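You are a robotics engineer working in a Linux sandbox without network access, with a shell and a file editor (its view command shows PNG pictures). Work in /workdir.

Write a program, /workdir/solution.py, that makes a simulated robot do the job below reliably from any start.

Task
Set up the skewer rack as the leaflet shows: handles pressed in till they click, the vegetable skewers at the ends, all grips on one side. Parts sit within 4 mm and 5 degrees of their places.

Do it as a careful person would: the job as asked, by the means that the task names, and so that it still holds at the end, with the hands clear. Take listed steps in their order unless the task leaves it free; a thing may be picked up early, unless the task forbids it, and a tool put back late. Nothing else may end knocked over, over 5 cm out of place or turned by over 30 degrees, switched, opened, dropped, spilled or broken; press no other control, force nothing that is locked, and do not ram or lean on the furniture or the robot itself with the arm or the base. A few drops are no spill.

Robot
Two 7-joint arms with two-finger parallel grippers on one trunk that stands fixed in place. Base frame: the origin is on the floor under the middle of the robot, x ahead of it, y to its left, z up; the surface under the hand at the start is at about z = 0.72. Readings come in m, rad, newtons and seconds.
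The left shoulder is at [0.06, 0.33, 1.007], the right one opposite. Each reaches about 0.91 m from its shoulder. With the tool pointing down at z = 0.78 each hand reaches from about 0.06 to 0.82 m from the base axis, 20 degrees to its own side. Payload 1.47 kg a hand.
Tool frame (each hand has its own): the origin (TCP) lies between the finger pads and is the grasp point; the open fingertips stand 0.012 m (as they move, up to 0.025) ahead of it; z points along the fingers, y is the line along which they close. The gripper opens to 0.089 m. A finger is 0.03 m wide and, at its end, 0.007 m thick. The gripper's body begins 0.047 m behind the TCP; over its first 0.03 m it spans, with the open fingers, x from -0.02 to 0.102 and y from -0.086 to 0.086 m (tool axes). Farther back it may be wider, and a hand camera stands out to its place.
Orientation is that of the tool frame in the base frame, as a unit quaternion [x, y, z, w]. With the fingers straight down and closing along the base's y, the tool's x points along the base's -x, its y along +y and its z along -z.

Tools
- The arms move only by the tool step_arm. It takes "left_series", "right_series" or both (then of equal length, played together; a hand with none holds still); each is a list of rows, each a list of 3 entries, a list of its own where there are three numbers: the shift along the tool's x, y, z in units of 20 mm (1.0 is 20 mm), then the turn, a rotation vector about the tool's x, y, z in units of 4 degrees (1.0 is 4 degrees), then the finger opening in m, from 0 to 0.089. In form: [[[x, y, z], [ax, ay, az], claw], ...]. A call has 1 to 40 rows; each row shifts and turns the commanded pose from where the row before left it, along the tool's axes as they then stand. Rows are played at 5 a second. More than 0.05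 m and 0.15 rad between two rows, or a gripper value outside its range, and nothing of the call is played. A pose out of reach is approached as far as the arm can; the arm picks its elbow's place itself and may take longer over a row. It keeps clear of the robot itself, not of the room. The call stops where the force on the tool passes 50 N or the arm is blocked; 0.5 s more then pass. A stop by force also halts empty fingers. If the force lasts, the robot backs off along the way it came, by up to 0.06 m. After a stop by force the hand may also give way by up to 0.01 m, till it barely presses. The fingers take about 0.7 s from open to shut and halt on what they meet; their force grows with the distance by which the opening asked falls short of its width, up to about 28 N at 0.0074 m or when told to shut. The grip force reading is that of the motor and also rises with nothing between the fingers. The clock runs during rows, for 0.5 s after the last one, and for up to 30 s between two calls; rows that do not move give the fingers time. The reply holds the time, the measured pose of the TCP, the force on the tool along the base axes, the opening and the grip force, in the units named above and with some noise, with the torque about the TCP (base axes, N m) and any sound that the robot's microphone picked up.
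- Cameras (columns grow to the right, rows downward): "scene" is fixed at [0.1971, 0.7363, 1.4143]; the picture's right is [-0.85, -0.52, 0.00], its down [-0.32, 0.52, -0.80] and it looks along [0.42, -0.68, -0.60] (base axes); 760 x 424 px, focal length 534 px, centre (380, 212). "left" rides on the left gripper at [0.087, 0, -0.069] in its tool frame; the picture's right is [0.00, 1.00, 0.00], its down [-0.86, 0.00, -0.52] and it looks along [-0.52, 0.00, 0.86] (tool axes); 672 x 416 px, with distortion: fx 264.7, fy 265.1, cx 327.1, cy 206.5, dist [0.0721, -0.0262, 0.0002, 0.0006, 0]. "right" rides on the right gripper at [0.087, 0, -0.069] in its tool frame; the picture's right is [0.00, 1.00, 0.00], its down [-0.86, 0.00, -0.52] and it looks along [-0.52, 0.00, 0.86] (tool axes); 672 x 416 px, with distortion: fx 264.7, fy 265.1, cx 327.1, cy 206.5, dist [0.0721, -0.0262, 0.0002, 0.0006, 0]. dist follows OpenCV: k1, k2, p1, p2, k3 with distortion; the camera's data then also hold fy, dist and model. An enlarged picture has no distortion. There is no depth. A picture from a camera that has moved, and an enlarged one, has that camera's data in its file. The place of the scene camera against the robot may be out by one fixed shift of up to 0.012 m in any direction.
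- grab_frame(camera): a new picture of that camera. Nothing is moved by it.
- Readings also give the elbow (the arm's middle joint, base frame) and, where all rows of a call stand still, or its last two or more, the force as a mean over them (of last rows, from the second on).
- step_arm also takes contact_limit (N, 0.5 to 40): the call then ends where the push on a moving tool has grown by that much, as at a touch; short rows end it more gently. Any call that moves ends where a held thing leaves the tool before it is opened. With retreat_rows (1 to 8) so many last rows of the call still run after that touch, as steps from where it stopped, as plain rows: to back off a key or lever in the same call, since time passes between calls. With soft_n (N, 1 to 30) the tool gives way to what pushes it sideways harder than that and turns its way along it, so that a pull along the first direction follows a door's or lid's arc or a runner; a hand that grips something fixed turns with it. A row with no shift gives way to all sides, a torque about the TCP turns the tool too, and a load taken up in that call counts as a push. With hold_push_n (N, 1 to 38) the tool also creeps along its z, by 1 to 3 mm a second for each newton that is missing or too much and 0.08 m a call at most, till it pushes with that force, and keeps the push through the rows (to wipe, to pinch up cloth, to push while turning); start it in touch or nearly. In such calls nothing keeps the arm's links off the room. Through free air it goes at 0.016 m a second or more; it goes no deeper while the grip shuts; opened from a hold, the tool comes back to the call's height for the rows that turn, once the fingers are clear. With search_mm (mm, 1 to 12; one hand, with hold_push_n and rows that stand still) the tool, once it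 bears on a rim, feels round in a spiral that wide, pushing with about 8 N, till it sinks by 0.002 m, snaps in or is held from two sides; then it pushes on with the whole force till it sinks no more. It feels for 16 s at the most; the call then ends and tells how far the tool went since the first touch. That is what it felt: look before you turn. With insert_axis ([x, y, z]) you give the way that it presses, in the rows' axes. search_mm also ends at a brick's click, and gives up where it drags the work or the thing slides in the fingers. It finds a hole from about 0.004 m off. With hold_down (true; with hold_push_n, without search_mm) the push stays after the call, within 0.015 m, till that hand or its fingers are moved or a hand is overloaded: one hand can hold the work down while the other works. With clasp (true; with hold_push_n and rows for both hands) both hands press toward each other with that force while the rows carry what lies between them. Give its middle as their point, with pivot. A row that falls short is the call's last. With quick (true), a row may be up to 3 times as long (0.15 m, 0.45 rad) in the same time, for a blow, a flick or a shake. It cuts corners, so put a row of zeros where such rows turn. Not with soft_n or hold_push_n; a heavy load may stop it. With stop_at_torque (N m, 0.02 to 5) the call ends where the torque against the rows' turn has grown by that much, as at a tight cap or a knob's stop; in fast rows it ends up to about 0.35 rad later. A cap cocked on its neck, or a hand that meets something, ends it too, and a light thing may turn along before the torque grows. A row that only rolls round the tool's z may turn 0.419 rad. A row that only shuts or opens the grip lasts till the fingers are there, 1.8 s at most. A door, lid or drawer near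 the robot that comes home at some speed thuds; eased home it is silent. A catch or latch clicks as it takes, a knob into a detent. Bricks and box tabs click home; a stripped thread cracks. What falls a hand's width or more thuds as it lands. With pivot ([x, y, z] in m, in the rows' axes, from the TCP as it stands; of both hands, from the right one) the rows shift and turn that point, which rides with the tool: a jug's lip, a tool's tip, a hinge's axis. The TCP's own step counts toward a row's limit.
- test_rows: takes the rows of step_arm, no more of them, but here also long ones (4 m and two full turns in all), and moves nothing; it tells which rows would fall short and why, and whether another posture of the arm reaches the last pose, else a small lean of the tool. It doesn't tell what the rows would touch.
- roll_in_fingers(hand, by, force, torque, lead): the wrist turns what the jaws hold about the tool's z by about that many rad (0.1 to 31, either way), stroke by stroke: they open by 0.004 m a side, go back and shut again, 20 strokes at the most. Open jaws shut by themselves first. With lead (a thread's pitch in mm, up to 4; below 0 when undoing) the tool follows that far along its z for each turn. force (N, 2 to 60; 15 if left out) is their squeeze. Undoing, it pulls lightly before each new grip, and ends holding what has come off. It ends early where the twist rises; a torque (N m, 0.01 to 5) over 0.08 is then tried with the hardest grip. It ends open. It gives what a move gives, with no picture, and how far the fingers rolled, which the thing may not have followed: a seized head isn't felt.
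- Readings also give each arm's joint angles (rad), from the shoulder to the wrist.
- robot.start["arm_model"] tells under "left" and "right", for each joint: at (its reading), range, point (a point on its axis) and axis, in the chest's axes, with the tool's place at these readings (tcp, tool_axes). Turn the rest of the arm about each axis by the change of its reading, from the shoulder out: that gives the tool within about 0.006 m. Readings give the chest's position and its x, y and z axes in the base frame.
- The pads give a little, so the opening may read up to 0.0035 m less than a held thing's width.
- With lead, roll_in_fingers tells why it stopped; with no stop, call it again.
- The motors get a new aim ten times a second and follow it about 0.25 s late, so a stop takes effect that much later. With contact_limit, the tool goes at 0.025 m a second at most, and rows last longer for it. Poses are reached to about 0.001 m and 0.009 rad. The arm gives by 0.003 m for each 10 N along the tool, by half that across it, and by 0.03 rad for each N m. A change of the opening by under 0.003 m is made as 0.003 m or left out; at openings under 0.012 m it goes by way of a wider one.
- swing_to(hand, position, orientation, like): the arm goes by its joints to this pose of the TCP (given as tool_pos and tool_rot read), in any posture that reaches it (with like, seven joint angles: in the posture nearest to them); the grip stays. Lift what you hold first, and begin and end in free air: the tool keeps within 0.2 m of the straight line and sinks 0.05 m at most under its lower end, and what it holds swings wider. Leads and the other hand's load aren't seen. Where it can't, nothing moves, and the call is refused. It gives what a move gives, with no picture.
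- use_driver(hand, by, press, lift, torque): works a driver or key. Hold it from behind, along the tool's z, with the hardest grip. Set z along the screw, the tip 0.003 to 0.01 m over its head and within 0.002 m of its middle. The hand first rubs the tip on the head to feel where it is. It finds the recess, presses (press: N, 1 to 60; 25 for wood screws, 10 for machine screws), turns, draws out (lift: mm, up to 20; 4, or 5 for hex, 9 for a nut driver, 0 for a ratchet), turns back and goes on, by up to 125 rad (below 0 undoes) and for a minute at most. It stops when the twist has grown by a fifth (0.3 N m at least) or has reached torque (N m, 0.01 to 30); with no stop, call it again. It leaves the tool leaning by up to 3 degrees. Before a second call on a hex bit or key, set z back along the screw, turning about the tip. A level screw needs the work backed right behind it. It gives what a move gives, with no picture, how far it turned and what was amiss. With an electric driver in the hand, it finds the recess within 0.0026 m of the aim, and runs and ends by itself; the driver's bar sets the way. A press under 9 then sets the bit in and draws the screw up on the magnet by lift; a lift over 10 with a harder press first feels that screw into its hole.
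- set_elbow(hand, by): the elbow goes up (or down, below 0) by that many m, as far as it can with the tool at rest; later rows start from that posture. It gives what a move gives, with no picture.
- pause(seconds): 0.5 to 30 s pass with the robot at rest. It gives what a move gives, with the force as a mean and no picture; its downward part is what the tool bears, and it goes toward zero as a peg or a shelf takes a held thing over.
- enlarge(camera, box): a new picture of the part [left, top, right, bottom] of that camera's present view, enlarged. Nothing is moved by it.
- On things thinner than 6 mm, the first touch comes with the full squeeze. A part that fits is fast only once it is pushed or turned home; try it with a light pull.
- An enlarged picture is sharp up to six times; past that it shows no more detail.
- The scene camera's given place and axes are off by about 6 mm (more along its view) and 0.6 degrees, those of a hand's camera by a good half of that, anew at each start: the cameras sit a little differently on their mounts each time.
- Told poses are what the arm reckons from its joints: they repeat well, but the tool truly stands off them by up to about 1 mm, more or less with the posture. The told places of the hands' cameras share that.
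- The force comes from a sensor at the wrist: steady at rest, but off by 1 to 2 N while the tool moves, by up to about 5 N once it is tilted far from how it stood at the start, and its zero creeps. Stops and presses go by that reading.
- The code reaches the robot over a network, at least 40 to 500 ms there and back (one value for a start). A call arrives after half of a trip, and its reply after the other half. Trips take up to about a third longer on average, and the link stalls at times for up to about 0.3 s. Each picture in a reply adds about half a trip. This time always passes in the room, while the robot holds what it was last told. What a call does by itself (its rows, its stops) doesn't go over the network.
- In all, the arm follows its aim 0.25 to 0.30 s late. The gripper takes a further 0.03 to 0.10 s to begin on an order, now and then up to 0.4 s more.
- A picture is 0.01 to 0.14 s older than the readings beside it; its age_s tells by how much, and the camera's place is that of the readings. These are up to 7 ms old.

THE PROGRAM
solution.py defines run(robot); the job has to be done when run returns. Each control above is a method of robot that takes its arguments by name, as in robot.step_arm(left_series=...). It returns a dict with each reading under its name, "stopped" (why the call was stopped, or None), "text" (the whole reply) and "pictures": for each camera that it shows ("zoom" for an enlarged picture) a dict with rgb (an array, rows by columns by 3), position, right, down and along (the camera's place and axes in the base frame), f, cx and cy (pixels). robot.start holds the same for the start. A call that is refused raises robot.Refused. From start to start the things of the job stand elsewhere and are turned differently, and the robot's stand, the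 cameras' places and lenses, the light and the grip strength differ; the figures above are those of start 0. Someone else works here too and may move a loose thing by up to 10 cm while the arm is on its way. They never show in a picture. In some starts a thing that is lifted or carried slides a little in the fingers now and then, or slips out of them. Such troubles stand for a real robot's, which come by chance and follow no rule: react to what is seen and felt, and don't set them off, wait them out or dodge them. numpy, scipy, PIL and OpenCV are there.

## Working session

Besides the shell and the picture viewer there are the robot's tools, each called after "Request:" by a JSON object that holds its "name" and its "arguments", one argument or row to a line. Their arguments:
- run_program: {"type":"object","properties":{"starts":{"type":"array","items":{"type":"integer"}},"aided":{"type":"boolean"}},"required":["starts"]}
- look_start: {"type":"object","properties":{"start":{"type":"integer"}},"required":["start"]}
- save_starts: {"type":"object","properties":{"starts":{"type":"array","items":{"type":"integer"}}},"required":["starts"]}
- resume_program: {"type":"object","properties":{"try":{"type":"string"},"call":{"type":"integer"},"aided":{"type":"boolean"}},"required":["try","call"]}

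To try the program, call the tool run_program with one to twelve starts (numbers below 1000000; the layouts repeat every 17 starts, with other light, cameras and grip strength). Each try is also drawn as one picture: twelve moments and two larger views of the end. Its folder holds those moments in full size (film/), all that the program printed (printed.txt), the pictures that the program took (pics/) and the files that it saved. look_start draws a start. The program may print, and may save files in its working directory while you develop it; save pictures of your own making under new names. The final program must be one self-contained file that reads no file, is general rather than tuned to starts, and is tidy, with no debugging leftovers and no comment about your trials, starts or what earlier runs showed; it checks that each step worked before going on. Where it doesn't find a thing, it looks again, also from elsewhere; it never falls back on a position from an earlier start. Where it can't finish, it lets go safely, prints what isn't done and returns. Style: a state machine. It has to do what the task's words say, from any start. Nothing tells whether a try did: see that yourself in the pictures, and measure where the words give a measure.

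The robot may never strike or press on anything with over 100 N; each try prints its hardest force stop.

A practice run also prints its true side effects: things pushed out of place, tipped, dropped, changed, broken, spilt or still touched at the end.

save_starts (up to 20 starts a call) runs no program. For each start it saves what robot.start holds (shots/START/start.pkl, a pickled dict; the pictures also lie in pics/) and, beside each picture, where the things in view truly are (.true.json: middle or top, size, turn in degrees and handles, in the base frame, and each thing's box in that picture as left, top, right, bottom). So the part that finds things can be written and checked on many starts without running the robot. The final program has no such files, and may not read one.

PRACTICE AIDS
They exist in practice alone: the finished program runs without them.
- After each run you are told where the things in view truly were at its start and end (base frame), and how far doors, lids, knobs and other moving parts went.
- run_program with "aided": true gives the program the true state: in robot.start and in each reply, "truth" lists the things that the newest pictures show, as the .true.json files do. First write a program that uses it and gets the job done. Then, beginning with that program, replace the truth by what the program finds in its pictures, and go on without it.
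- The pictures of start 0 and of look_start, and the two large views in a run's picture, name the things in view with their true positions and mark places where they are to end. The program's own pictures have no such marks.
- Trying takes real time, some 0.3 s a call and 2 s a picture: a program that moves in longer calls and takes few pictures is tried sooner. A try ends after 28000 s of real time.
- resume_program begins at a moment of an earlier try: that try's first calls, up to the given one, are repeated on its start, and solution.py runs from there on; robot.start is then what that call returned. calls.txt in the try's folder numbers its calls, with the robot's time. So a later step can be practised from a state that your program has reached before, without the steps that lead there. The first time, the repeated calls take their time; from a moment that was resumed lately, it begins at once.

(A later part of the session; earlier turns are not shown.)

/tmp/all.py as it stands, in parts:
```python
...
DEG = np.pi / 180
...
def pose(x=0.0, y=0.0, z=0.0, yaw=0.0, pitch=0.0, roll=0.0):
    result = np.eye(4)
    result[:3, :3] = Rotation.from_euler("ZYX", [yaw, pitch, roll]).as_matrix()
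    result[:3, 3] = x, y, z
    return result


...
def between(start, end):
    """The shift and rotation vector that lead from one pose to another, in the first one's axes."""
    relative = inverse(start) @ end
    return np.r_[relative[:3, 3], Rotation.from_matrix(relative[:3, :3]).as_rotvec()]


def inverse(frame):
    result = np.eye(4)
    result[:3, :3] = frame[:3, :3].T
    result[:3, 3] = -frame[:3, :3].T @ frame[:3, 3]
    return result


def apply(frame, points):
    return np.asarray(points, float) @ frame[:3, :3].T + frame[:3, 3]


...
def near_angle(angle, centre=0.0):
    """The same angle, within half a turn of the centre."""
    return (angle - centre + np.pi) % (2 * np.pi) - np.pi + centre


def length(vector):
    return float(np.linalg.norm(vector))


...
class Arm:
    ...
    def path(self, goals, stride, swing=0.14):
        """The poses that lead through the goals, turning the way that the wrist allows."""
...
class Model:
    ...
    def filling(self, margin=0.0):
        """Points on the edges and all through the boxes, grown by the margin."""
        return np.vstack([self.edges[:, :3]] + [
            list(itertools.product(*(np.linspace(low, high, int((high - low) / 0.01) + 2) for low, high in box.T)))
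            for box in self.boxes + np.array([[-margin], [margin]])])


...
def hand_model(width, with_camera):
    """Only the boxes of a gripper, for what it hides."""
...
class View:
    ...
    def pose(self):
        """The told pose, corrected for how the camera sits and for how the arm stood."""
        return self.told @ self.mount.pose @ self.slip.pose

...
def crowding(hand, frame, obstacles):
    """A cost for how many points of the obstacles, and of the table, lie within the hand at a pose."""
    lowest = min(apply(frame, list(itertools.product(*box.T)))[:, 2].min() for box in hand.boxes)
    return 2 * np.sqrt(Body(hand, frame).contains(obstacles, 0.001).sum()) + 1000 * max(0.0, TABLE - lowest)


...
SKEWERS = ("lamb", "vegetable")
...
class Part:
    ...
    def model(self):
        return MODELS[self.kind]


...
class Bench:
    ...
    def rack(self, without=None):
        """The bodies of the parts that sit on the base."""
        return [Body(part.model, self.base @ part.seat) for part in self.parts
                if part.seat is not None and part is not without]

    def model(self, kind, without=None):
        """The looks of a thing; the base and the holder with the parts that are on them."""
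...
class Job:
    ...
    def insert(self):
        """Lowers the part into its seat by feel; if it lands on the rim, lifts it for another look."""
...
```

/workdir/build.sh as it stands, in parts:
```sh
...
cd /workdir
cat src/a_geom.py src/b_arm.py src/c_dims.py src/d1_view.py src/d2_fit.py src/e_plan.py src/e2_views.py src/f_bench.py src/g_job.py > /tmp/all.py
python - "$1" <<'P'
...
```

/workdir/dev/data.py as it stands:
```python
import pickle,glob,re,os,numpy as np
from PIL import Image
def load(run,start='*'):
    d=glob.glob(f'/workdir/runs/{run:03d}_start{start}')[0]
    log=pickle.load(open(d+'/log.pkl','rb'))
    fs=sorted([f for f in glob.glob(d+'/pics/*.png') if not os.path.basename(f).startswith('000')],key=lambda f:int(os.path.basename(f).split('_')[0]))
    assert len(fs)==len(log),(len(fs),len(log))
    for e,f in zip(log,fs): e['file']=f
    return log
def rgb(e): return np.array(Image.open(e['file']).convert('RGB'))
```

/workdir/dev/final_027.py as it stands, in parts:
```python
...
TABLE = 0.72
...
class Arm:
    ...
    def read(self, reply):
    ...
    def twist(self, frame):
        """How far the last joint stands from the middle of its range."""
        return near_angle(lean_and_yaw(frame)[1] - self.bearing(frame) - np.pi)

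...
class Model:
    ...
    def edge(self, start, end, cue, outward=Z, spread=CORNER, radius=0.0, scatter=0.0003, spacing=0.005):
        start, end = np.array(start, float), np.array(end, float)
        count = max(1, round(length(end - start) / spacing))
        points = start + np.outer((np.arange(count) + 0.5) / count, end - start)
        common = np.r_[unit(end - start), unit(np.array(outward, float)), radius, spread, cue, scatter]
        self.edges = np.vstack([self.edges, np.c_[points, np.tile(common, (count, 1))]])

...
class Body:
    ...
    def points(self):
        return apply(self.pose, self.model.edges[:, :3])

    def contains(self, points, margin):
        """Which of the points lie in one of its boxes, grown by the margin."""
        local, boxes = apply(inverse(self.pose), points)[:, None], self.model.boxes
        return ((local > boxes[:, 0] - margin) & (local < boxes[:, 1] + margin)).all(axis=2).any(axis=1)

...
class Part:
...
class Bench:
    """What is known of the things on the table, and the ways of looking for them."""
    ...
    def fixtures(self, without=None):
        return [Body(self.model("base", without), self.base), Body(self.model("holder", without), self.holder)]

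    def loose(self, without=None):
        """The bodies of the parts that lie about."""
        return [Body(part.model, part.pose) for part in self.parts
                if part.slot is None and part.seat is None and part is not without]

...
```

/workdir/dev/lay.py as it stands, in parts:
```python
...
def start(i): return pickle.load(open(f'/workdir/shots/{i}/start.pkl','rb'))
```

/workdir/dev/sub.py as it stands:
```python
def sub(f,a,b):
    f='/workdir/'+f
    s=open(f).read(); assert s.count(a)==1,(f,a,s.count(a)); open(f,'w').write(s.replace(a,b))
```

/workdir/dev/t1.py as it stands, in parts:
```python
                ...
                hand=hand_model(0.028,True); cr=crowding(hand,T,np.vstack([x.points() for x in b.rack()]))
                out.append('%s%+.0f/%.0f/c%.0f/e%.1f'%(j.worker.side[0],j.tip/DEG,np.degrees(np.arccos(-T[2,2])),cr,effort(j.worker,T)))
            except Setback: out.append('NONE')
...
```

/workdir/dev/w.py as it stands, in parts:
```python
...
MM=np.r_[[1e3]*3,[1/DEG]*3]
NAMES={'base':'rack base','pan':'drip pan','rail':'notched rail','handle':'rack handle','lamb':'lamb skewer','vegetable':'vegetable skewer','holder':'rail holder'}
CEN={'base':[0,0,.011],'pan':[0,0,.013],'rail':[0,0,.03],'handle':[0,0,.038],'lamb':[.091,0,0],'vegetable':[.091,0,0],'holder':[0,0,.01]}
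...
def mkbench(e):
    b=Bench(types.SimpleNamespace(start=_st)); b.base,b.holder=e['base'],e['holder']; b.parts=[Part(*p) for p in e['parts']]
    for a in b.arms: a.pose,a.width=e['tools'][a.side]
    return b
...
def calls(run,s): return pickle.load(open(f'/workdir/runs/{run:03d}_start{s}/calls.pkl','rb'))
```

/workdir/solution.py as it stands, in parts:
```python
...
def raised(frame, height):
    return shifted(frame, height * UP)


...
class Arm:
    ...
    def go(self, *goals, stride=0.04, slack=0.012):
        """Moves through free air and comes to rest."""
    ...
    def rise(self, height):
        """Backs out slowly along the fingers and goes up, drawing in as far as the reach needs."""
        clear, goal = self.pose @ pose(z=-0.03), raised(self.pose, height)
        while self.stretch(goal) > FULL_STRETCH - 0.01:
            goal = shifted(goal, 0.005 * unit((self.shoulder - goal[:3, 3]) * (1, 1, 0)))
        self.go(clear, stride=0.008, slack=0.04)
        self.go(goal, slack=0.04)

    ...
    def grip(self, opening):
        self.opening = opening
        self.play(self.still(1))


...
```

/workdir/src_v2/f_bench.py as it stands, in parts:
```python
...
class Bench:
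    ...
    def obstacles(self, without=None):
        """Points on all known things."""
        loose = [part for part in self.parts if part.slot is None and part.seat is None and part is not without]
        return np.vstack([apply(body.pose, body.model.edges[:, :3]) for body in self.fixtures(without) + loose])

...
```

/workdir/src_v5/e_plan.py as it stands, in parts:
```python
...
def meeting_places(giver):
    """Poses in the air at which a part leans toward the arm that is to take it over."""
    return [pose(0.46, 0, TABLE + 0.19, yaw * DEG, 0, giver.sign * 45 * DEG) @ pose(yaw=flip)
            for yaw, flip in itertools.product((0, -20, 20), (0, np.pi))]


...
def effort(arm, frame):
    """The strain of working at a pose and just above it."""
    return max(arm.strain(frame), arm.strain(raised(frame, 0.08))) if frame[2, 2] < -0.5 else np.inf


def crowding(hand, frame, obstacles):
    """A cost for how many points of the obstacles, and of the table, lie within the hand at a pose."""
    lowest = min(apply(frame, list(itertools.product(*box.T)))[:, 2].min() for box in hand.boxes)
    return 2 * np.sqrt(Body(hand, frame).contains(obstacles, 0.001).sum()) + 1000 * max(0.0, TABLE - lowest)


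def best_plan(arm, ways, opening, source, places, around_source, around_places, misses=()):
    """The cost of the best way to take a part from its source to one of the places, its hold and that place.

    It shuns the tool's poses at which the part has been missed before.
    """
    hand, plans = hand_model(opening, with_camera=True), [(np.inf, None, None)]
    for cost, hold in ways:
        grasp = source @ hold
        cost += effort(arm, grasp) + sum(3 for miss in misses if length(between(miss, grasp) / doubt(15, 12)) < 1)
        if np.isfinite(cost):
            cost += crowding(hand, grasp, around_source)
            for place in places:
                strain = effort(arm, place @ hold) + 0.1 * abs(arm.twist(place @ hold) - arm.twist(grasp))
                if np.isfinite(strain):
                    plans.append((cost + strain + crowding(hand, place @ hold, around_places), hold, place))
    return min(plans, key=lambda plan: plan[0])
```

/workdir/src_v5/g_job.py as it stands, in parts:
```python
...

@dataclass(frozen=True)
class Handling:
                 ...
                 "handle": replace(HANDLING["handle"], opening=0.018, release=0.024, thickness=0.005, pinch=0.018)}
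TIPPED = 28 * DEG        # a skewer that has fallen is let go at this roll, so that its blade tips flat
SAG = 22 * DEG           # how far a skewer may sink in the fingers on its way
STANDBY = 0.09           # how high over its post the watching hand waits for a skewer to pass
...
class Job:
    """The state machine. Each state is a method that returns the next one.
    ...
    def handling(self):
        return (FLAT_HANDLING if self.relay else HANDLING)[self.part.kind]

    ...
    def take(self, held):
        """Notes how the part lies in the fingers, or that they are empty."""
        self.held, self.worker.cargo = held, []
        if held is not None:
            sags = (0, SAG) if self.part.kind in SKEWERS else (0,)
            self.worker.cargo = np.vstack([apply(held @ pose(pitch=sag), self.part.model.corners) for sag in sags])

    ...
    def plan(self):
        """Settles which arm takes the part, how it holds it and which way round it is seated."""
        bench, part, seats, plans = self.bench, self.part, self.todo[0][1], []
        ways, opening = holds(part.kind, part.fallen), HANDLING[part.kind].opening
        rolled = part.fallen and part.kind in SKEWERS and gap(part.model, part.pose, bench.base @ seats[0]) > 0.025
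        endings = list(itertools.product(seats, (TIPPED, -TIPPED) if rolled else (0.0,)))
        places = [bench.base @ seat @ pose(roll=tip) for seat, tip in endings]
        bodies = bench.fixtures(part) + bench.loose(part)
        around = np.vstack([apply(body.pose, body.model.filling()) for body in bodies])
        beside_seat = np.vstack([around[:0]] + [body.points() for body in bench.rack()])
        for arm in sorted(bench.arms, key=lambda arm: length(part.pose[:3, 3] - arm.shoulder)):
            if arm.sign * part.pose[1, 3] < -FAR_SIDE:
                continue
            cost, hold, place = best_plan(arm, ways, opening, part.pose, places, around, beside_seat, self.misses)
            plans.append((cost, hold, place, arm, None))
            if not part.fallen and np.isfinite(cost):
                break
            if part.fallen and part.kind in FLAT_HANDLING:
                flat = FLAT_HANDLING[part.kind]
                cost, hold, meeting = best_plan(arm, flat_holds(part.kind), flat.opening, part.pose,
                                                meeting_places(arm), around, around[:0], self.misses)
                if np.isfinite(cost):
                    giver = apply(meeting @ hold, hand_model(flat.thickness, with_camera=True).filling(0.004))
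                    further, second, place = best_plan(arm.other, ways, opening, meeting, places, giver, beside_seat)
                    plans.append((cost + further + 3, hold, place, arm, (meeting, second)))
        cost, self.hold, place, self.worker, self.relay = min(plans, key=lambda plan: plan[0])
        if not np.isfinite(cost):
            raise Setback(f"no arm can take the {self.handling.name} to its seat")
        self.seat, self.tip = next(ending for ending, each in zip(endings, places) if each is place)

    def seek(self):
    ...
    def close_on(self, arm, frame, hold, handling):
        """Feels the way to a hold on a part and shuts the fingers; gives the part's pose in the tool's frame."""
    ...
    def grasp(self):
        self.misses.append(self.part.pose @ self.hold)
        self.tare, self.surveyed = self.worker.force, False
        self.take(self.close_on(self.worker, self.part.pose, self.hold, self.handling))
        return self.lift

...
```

View /workdir/v/a.png

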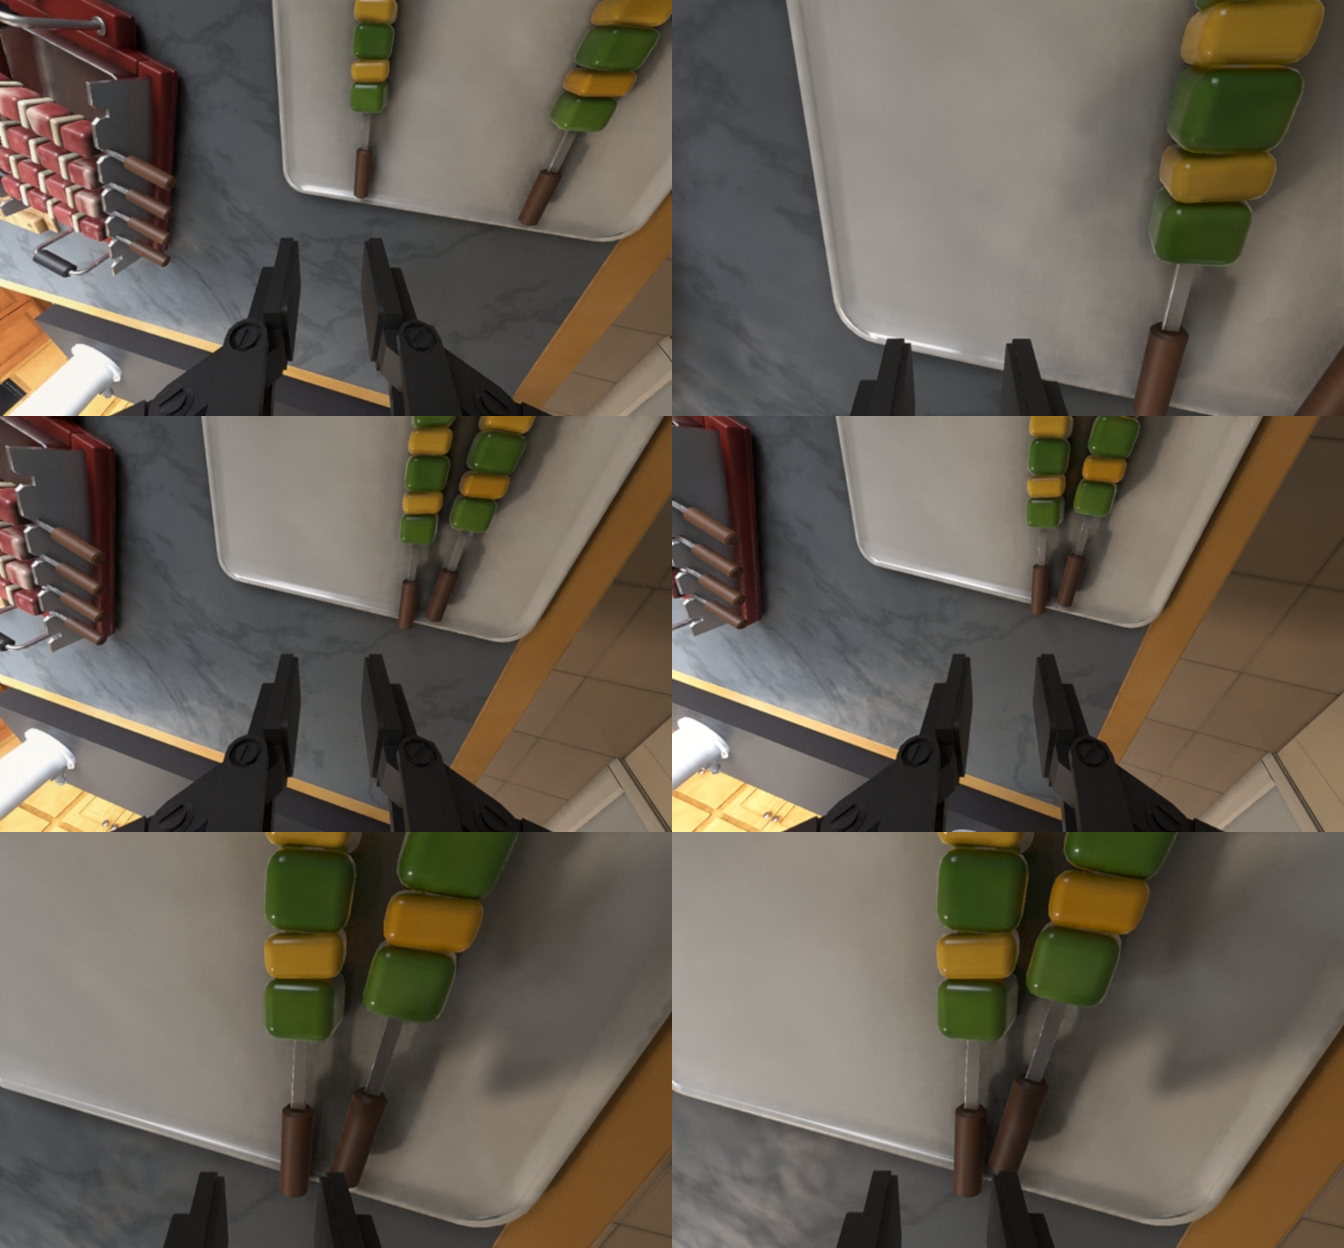

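```bash
cd /workdir; cat > dev/t2.py <<'E'
import sys,glob,re; sys.path.insert(0,'/workdir/dev')
from w import *
n=0; seen=set(); kinds=collections.Counter()
for d in sorted(glob.glob('/workdir/runs/*/log.pkl')):
    run,s=map(int,re.findall(r'(\d+)_start(\d+)',d)[0])
    if run<10 or run==28 and s!=71: continue
    try: L=pickle.load(open(d,'rb'))
    except Exception: continue
    if not isinstance(L,list) or not L or not isinstance(L[0],dict) or 'truth' not in L[0] or 'tag' not in L[0]: continue
    if not any(e.get('kind')=='vegetable' for e in L): continue
    n+=1
    for a,b in zip(L,L[1:]):
        if b['tag']!='approach' or b.get('kind') not in SKEWERS: continue
        P=b['part']; c=apply(P,CEN['lamb']); T=[t for t in b['truth'] if NAMES[b['kind']] in t['name'] and t['centre'][2]<0.76]
        if not T or min(length(c-t['centre']) for t in T)<0.012: continue
        known=[apply(p[1],CEN['lamb']) for p in b['parts'] if p[0]==b['kind'] and p[3] is None and p[1] is not None]
        new=[t for t in T if min(length(k-t['centre']) for k in known)>0.012]
        if not new or (s,) in seen: continue
        seen.add((s,)); t=new[0]
        def fr(t):
            y=t['yaw']*DEG+np.pi/2; y=near_angle(2*y)/2
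            return pose(*t['centre'],y)@pose(-0.091)
        F=fr(t); O=[between(F,fr(o)) for o in b['truth'] if o is not t and o['name'].endswith(('lamb skewer','vegetable skewer')) and o['centre'][2]<0.76]
        o=min(O,key=lambda o:abs(o[1])) if O else np.zeros(6)
        print(run,s,b['kind'],'moved',((t['centre']-c)*1e3).round(),'z',t['centre'][2],'turn %.0f'%np.degrees(between(P,F)[5]),'neighbour',(o*MM)[[0,1,5]].round())
print(n,'runs')
E
python dev/t2.py
```

```text
12 0 lamb moved [23. 44.  0.] z 0.737 turn -0 neighbour [-18.  34.   1.]
13 42 vegetable moved [  7. -86.   0.] z 0.737 turn -1 neighbour [-13. -39.   0.]
14 49 vegetable moved [  4. -67.   0.] z 0.737 turn 1 neighbour [-13. -54.  -2.]
14 63 vegetable moved [ 7. 87.  1.] z 0.737 turn 0 neighbour [0. 0. 0.]
16 62 lamb moved [25. 39.  0.] z 0.737 turn 0 neighbour [-13.  41.  -1.]
18 52 lamb moved [  62. -294.   -0.] z 0.737 turn 120 neighbour [-0. 39.  1.]
18 60 vegetable moved [ 18. -55.  -0.] z 0.737 turn -2 neighbour [-15. -70.   2.]
20 72 vegetable moved [22. 53.  0.] z 0.737 turn -0 neighbour [0. 0. 0.]
20 74 vegetable moved [-20. -58.   0.] z 0.737 turn 1 neighbour [ 16. -63.  -1.]
24 71 lamb moved [16. 29. -0.] z 0.737 turn 0 neighbour [-16.  57.   0.]
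26 57 vegetable moved [ 19. -72.   0.] z 0.737 turn 2 neighbour [-26. -50.  -2.]
66 runs
```

```bash
cd /workdir; cat > dev/t3.py <<'E'
import sys,glob,re; sys.path.insert(0,'/workdir/dev')
from w import *
for s in (71,74,79,67):
    L=load(28,s); print('==',s); n=0
    for i,e in enumerate(L):
        if e.get('tag')=='check' and e['kind'] in SKEWERS and e['side']==e['worker'] and n<6:
            n+=1; j=max(k for k in range(i) if L[k].get('tag')=='align'); a=L[j]; b=mkbench(a)
            T=a['tools'][a['worker']][0].copy(); P=T@a['held']; T[:3,3]+=(a['base']@a['seat'])[:3,3]-P[:3,3]
            loc=inverse(a['base']@a['seat'])@T
            cr=[crowding(hand_model(o,True),T,np.vstack([apply(x.pose,x.model.filling()) for x in b.rack()])) for o in (0.028,0.023)]
            def seated(tr): return {round(float(apply(inverse(a['base']),t['centre'])[0])/0.034+2.5):t for t in tr if t['name'].endswith(('lamb skewer','vegetable skewer')) and t['centre'][2]>0.77}
            S=seated(e['truth']+L[i-1]['truth']); me=round(a['seat'][0,3]/0.034+2.5)
            lean=-(a['base'][:3,:3].T@T[:3,2])[0]
            print(me,'lean to +x %.0f'%np.degrees(np.arcsin(lean)),'crowd %.1f %.1f'%tuple(cr),{k:(round(t['centre'][2]*1e3),t['tilt']) for k,t in sorted(S.items())})
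E
python dev/t3.py; grep -h "hold pitch" runs/024_*/out.txt | grep right | sed -E 's/.*err \[//; s/\].*//' | awk '{print $2}' | sort -n | tr '\n' ' '
```

```text
== 71
1 lean to +x 38 crowd 0.0 0.0 {1: (778, 0)}
2 lean to +x 41 crowd 0.0 0.0 {1: (778, 0), 2: (780, 58)}
3 lean to +x 44 crowd 0.0 0.0 {1: (778, 0), 2: (778, 0), 3: (780, 52)}
4 lean to +x 43 crowd 0.0 0.0 {1: (778, 0), 2: (778, 0), 3: (778, 0), 4: (778, 0)}
== 74
1 lean to +x 38 crowd 0.0 0.0 {1: (778, 0)}
2 lean to +x 37 crowd 0.0 0.0 {1: (778, 0), 2: (778, 0)}
3 lean to +x 40 crowd 0.0 0.0 {1: (778, 0), 2: (778, 0), 3: (778, 0)}
4 lean to +x 39 crowd 0.0 0.0 {1: (778, 0), 2: (778, 0), 3: (778, 0), 4: (778, 0)}
0 lean to +x 29 crowd 4.9 3.5 {0: (778, 0), 1: (779, 90), 2: (778, 0), 3: (778, 0), 4: (778, 0)}
5 lean to +x -44 crowd 16.4 15.1 {0: (778, 0), 1: (779, 90), 2: (778, 0), 3: (778, 0), 4: (783, 4), 5: (778, 0)}
== 79
4 lean to +x -38 crowd 0.0 0.0 {4: (778, 0)}
3 lean to +x -37 crowd 0.0 0.0 {3: (778, 0), 4: (778, 0)}
2 lean to +x -36 crowd 0.0 0.0 {2: (778, 0), 3: (778, 0), 4: (778, 0)}
1 lean to +x -35 crowd 0.0 0.0 {1: (778, 0), 2: (778, 0), 3: (778, 0), 4: (778, 0)}
5 lean to +x -29 crowd 6.0 0.0 {1: (778, 0), 2: (778, 0), 3: (778, 0), 4: (779, 90), 5: (778, 0)}
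0 lean to +x -36 crowd 0.0 0.0 {0: (778, 0), 1: (778, 0), 2: (778, 0), 3: (778, 0), 4: (779, 90), 5: (778, 0)}
== 67
1 lean to +x 30 crowd 0.0 0.0 {1: (778, 0)}
2 lean to +x 29 crowd 0.0 0.0 {1: (778, 0), 2: (778, 1)}
3 lean to +x -36 crowd 10.4 9.2 {1: (778, 0), 2: (779, 89), 3: (778, 0)}
4 lean to +x -31 crowd 7.7 6.3 {1: (778, 0), 2: (779, 89), 3: (779, 90), 4: (778, 0)}
0 lean to +x 29 crowd 6.0 0.0 {0: (778, 0), 1: (778, 0), 2: (779, 89), 3: (779, 90), 4: (778, 0)}
5 lean to +x -48 crowd 15.5 14.7 {0: (778, 0), 1: (778, 0), 2: (779, 89), 3: (778, 180), 4: (783, 4), 5: (778, 0)}
-4.1 -3.7 -3.6 -3.4 -3. -2.8 -2.6 -2.5 -2.2 -2.1 -2. -2. -1.9 -1.6 -1.6 -1.5 -1.4 -1.3 -1.2 -1.2 -1.2 -1. -1. -1. -1. -0.8 -0.8 -0.7 -0.6 -0.6 -0.4 -0.3 -0.3 -0.3 -0.3 -0.2 -0.2 -0.1 -0.1 -0.1 -0.1 -0. -0. 0. 0.1 0.1 0.2 0.2 0.2 0.2 0.3 0.3 0.3 0.3 0.3 0.3 0.4 0.4 0.4 0.4 0.5 0.5 0.5 0.5 0.6 0.6 0.8 0.8 0.8 0.8 0.9 1.1 
```

```bash
cd /workdir; cat > /tmp/a.py <<'E'
import sys; sys.path.insert(0,'/workdir/dev')
from w import *
np.set_printoptions(precision=3)
C=calls(28,71)
for i,(n,k,r) in enumerate(C):
    if i>290 and n=='step_arm' and k.get('contact_limit')==4:
        R=Rotation.from_quat(r['right_tool_rot']).as_matrix(); p=C[i-1][2]
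        print(i,bool(r['stopped']),r['right_tool_pos'],'dF',R.T@(np.array(r['right_wrist_force'])-p['right_wrist_force']),'dT',R.T@(np.array(r['right_ft_torque'])-p['right_ft_torque']))
print(C[332][2]['text'][:900])
E
python /tmp/a.py
```

```text
297 False [0.5911, -0.4118, 0.7542] dF [ 0.395 -0.105  0.207] dT [-0.002 -0.041 -0.007]
332 True [0.5809, -0.3575, 0.7699] dF [-0.4   -0.313 -0.95 ] dT [ 0.01  -0.002 -0.01 ]
350 True [0.581, -0.3581, 0.7697] dF [-0.379 -0.438 -1.022] dT [ 0.059  0.01  -0.023]
368 True [0.5812, -0.357, 0.7701] dF [-0.779 -0.449 -0.917] dT [ 0.025  0.054 -0.005]
386 True [0.5812, -0.358, 0.7695] dF [-0.217  0.032 -0.531] dT [ 0.062 -0.016 -0.005]
404 True [0.5808, -0.3584, 0.7692] dF [ 0.051  0.238 -1.005] dT [ 0.042 -0.007  0.033]
422 True [0.5811, -0.3578, 0.7684] dF [-0.587 -0.259 -0.344] dT [-0.012  0.018 -0.005]
440 True [0.5813, -0.3537, 0.769] dF [-0.711 -0.023 -0.619] dT [0.038 0.027 0.013]
458 True [0.5801, -0.3551, 0.7683] dF [-0.121  0.114 -0.657] dT [ 0.051 -0.009 -0.008]
476 True [0.5807, -0.3539, 0.7678] dF [-0.521 -0.051 -1.13 ] dT [ 0.041 -0.019 -0.005]
t: 548.8
left_tool_pos: [0.4351, 0.2047, 1.002]
left_tool_rot: [0.486, 0.84, -0.121, 0.209]
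left_wrist_force: [-0.1, -0.2, -0.4]
left_ft_torque: [-0.01, -0.03, 0.02]
left_width: 0.0888
left_finger_force: 0.1
left_joint angles: [-0.208, -0.524, 0.312, 2.512, 0.695, 0.951, 1.817]
left_elbow: [-0.0381, 0.293, 1.286]
right_tool_pos: [0.5809, -0.3575, 0.7699]
right_tool_rot: [0.989, 0.05, -0.008, -0.138]
right_wrist_force: [-0.7, -0.5, 1.8]
right_ft_torque: [0.05, -0.05, -0.01]
right_width: 0.0284
right_finger_force: 0.0
right_joint angles: [1.876, -1.482, -1.653, 1.873, -1.258, 1.339, 0.457]
right_elbow: [0.1981, -0.5929, 1.029]
right joints allow a turn about the tool's z of: [3.491, -3.491]
chest position: [-0.0002, 0.0002, 1.0069]
chest axes: [[1.0, 0.0, 0.0], [0.0, 1.0, 0.0], [0.0, 0.0, 1.0]]
stopped in row 7 (right hand): the force on the tool changed by as much as was asked; the comman
```

```bash
cd /workdir; cat > /tmp/ed.py <<'E'
import sys; sys.path.insert(0,'/workdir/dev')
from sub import sub
f='src/e_plan.py'
sub(f,'''    """Poses in the air at which a part leans toward the arm that is to take it over."""
    return [pose(0.46, 0, TABLE + 0.19, yaw * DEG, 0, giver.sign * 45 * DEG) @ pose(yaw=flip)
''','''    """Poses in the air at which a part leans toward the arm that is to take it over, as (cost, pose)."""
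    return [(0, pose(0.46, 0, TABLE + 0.19, yaw * DEG, 0, giver.sign * 45 * DEG) @ pose(yaw=flip))
''')
sub(f,'''def crowding(''','''def obstacles(bodies):
    """Points all through the bodies."""
    return np.vstack([np.zeros((0, 3))] + [apply(body.pose, body.model.filling()) for body in bodies])


def crowding(''')
sub(f,'''def crowding(hand, frame, obstacles):
    """A cost for how many points of the obstacles, and of the table, lie within the hand at a pose."""''','''def crowding(hand, frame, around):
    """A cost for how many of the points around, and how much of the table, lie within the hand at a pose."""''')
sub(f,'contains(obstacles, 0.001)','contains(around, 0.001)')
sub(f,'''    It shuns the tool's poses at which the part has been missed before.
''','''    Ways and places come with their own costs. It shuns the tool's poses at which the part has been missed.
''')
sub(f,'''            for place in places:
                strain = effort(arm, place @ hold) + 0.1 * abs(arm.twist(place @ hold) - arm.twist(grasp))
''','''            for further, place in places:
                strain = further + effort(arm, place @ hold) + 0.1 * abs(arm.twist(place @ hold) - arm.twist(grasp))
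''')
f='src/g_job.py'
sub(f,'''TIPPED = 28 * DEG        # a skewer that has fallen is let go at this roll, so that its blade tips flat
''','''# A skewer that has fallen may lie on its blade's edge. Let go halfway between flat and on edge, it tips flat.
TIPS = [(cost, side * roll * DEG) for cost, roll in ((0, 45), (1, 39), (4, 24)) for side in (-1, 1)]
ASIDES = (0.0, -0.006, 0.006)    # of the open fingers, so that one fits between two skewers that lie close
''')
sub(f,'''        endings = list(itertools.product(seats, (TIPPED, -TIPPED) if rolled else (0.0,)))
        places = [bench.base @ seat @ pose(roll=tip) for seat, tip in endings]
        bodies = bench.fixtures(part) + bench.loose(part)
        around = np.vstack([apply(body.pose, body.model.filling()) for body in bodies])
        beside_seat = np.vstack([around[:0]] + [body.points() for body in bench.rack()])
''','''        endings = list(itertools.product(seats, TIPS if rolled else [(0, 0.0)]))
        places = [(cost, bench.base @ seat @ pose(roll=tip)) for seat, (cost, tip) in endings]
        around, beside_seat = obstacles(bench.fixtures(part) + bench.loose(part)), obstacles(bench.rack())
''')
sub(f,'meeting_places(arm), around, around[:0], self.misses)','meeting_places(arm), around, obstacles([]), self.misses)')
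sub(f,'''        self.seat, self.tip = next(ending for ending, each in zip(endings, places) if each is place)
''','''        self.seat, (_, self.tip) = next(ending for ending, (_, each) in zip(endings, places) if each is place)
''')
sub(f,'''        self.misses.append(self.part.pose @ self.hold)
        self.tare, self.surveyed = self.worker.force, False
        self.take(self.close_on(self.worker, self.part.pose, self.hold, self.handling))
''','''        """Takes the part; a skewer with the fingers where they have most room, and elsewhere after a miss."""
        frames = [self.part.pose @ pose(y=aside) for aside in (ASIDES if self.part.kind in SKEWERS else (0.0,))]
        hand, around = hand_model(self.handling.opening, with_camera=False), obstacles(self.bench.loose(self.part))
        frames.sort(key=lambda frame: crowding(hand, frame @ self.hold, around))
        frame = frames[len(self.misses) % len(frames)]
        self.misses.append(self.part.pose @ self.hold)
        self.tare, self.surveyed = self.worker.force, False
        self.take(self.close_on(self.worker, frame, self.hold, self.handling))
''')
E
python /tmp/ed.py; cat > dev/t4.py <<'E'
import sys,glob; sys.path.insert(0,'/workdir/dev')
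from w import *
old={}
exec(open('/workdir/dev/final_027.py').read().replace('@dataclass(frozen=True)','@dataclass(frozen=True)'),sys.modules.setdefault('old',types.ModuleType('old')).__dict__) 
O=sys.modules['old']
def job(M,e,fallen):
    b=M.Bench(types.SimpleNamespace(start=W._st)); b.base,b.holder=e['base'],e['holder']; b.parts=[M.Part(*p) for p in e['parts']]
    for a in b.arms: a.pose,a.width=e['tools'][a.side]
    j=M.Job.__new__(M.Job); j.bench=b; j.misses=[]; j.relay=None
    j.steps=[(e['kind'],[e['seat']]+([] if e['kind'] in SKEWERS else [e['seat']@pose(yaw=np.pi)]))]; j.part=[p for p in b.parts if p.kind==e['kind'] and p.seat is None and np.allclose(p.pose,e['part'])][0]; j.part.fallen=fallen
    j.plan(); return j
import w as W
for s in (67,69,71,74,75,76,78,79,80,81,82,83):
    L=load(24,s); seen=set(); out=[]; diff=[]
    for e in L:
        if e.get('tag')=='approach':
            n=sum(p[3] is not None for p in e['parts'])
            if n in seen: continue
            seen.add(n); a,b=job(O,e,False),job(W,e,False)
            if not np.allclose(a.hold,b.hold) or not np.allclose(a.seat,b.seat): diff.append((n,e['kind'],np.degrees(np.arcsin(a.hold[:2,2])).round(),np.degrees(np.arcsin(b.hold[:2,2])).round()))
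            if e['kind'] in SKEWERS:
                j=job(W,e,True); T=j.bench.base@j.seat@pose(roll=j.tip)@j.hold
                out.append('%s%+.0f/%.0f/c%.0f/e%.1f'%(j.worker.side[0],j.tip/DEG,np.degrees(np.arccos(-T[2,2])),crowding(hand_model(0.028,True),T,obstacles(j.bench.rack())),effort(j.worker,T)))
    print(s,*out,diff,flush=True)
E
time python dev/t4.py
```

```text
67 r-45/38/c0/e0.5 r-45/38/c0/e0.5 r-45/38/c0/e0.5 r-45/38/c0/e0.4 r-24/20/c0/e0.0 r-45/42/c0/e0.6 []
69 r+39/23/c0/e0.7 r+24/20/c0/e0.0 r+24/20/c0/e0.0 r+24/20/c0/e0.0 r-24/20/c0/e0.2 r+24/20/c0/e0.0 []
71 r-45/42/c0/e0.1 r-45/41/c0/e0.3 r-45/41/c0/e0.2 r-45/45/c0/e0.2 r+39/32/c0/e0.6 r-45/45/c0/e0.0 []
74 r-45/42/c0/e0.1 r-45/42/c0/e0.1 r-45/42/c0/e0.1 r-45/46/c0/e0.1 r-24/20/c0/e0.0 r-45/41/c0/e0.3 []
75 r-45/38/c0/e0.5 r-45/38/c0/e0.6 r-45/38/c0/e0.6 r-45/38/c0/e0.6 r-24/20/c0/e0.0 r-45/38/c0/e0.6 []
76 r-39/27/c0/e0.4 r-39/27/c0/e0.7 r-39/27/c0/e1.0 r-39/23/c0/e0.7 r-24/20/c0/e0.0 r-39/23/c0/e1.0 []
78 l-45/37/c0/e1.1 r-39/32/c0/e0.8 r-39/32/c0/e0.8 r-39/32/c0/e0.8 r-24/20/c0/e0.1 r-39/32/c0/e0.8 []
79 r-45/42/c0/e0.2 r-45/42/c0/e0.3 r-45/42/c0/e0.4 r-45/42/c0/e0.4 r-24/20/c0/e0.0 r-45/42/c0/e0.4 []
80 l-45/41/c0/e1.1 r-39/32/c0/e0.7 r-39/27/c0/e0.7 r-39/27/c0/e0.8 r-24/20/c0/e0.0 r-39/23/c0/e0.8 []
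81 r-39/27/c0/e0.5 r-39/27/c0/e0.7 r-39/23/c0/e0.5 r-39/23/c0/e0.8 r-24/20/c0/e0.0 r+24/20/c0/e0.0 []
82 l-45/41/c0/e0.9 r-45/33/c0/e1.0 r-39/31/c0/e1.0 r-39/27/c0/e0.6 r-24/20/c0/e0.0 r-39/27/c0/e0.8 []
83 r-45/37/c0/e0.4 r-45/42/c0/e0.5 r-45/42/c0/e0.6 r-45/42/c0/e0.6 r-24/20/c0/e0.0 r-45/42/c0/e0.5 []
real	1m15.753s
user	1m15.860s
sys	0m0.040s
```

```bash
cd /workdir; python - <<'E'
import sys; sys.path.insert(0,'/workdir/dev')
from sub import sub
sub('src/g_job.py','''TIPS = [(cost, side * roll * DEG) for cost, roll in ((0, 45), (1, 39), (4, 24)) for side in (-1, 1)]
''','''TIPS = ((0, -45 * DEG), (0, 45 * DEG), (1, -39 * DEG), (1, 39 * DEG), (4.5, 0.0))    # cost and roll
''')
E
cat > dev/inj_close.py <<'E'


# ---- close-neighbour / on-edge injection
def _inject(job,tap):
    carry0=Job.carry; done={}; plan0=Job.plan; grasp0=Job.grasp
    k=int(tap.start['left_tool_pos'][0]*1e4+tap.start['right_tool_pos'][1]*1e4)%2
    todo=__PLAN__[k]
    def fr(t): return pose(*t['centre'],near_angle(2*(t['yaw']*DEG+np.pi/2))/2)@pose(-0.091)
    def plan(self):
        plan0(self)
        if self.tip: print('     TIP',round(self.tip/DEG),self.worker.side)
    Job.plan=plan
    def carry(self):
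        part=self.part; n=6-len(self.todo)
        if part.kind not in SKEWERS or n in done or not todo[n]: return carry0(self)
        done[n]=1; self.now='carry'; w=self.worker; what=todo[n]
        T=[fr(t) for t in [e for e in tap.log if e['tag']=='approach'][-2]['truth'] if t['name'].endswith(('lamb skewer','vegetable skewer')) and t['centre'][2]<0.76]
        T.sort(key=lambda F:length(F[:3,3]-part.pose[:3,3]))
        if what=='edge':
            goal=min((raised(part.pose,0.012)@pose(roll=r*DEG)@inverse(self.held) for r in (-58,58)),key=w.strain)
            if not np.isfinite(w.strain(goal)): print('    INJ no reach'); return carry0(self)
            w.go(raised(w.pose,0.04),raised(goal,0.06)); w.go(goal,slack=0.03); w.grip(0.023); self.take(None); w.rise(0.11)
            part.fallen=True; part.lost=apply(part.pose,part.model.middle); print('    INJ edge'); return self.choose
        if len(T)<2: print('    INJ alone'); return carry0(self)
        side=np.sign(between(T[1],T[0])[1]); d=what/1000
        P=part.pose@inverse(T[0])@T[1]@pose(x=-0.004,y=side*d,yaw=side*max(0,np.arctan((0.0245-d)/0.049)))
        w.go(raised(P@inverse(self.held),0.03)); w.go(raised(P@inverse(self.held),0.002),stride=0.006); w.grip(0.0145); self.take(None); w.rise(0.11)
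        part.pose=P; print('    INJ close',what); job.keep=part
        return self.approach
    Job.carry=carry
    def grasp(self):
        if self.part.kind in SKEWERS:
            T=[fr(t) for t in tap.log[-2]['truth'] if t['name'].endswith(('lamb skewer','vegetable skewer')) and t['centre'][2]<0.76]
            T.sort(key=lambda F:length(F[:3,3]-self.part.pose[:3,3]))
            if len(T)>1: print('     neighbour',between(T[0],T[1])[[0,1]]*1e3,'misses',len(self.misses))
        return grasp0(self)
    grasp.__name__='grasp'; carry.__name__='carry'; Job.grasp=grasp
E
./build.sh dev; sed "s/__PLAN__/[[21,'edge',18,'edge',20,'edge'],['edge',19,'edge',24,17,0]]/" dev/inj_close.py >> solution.py; python -c "compile(open('solution.py').read(),'s','exec')"
```

```text
1945 lines
```

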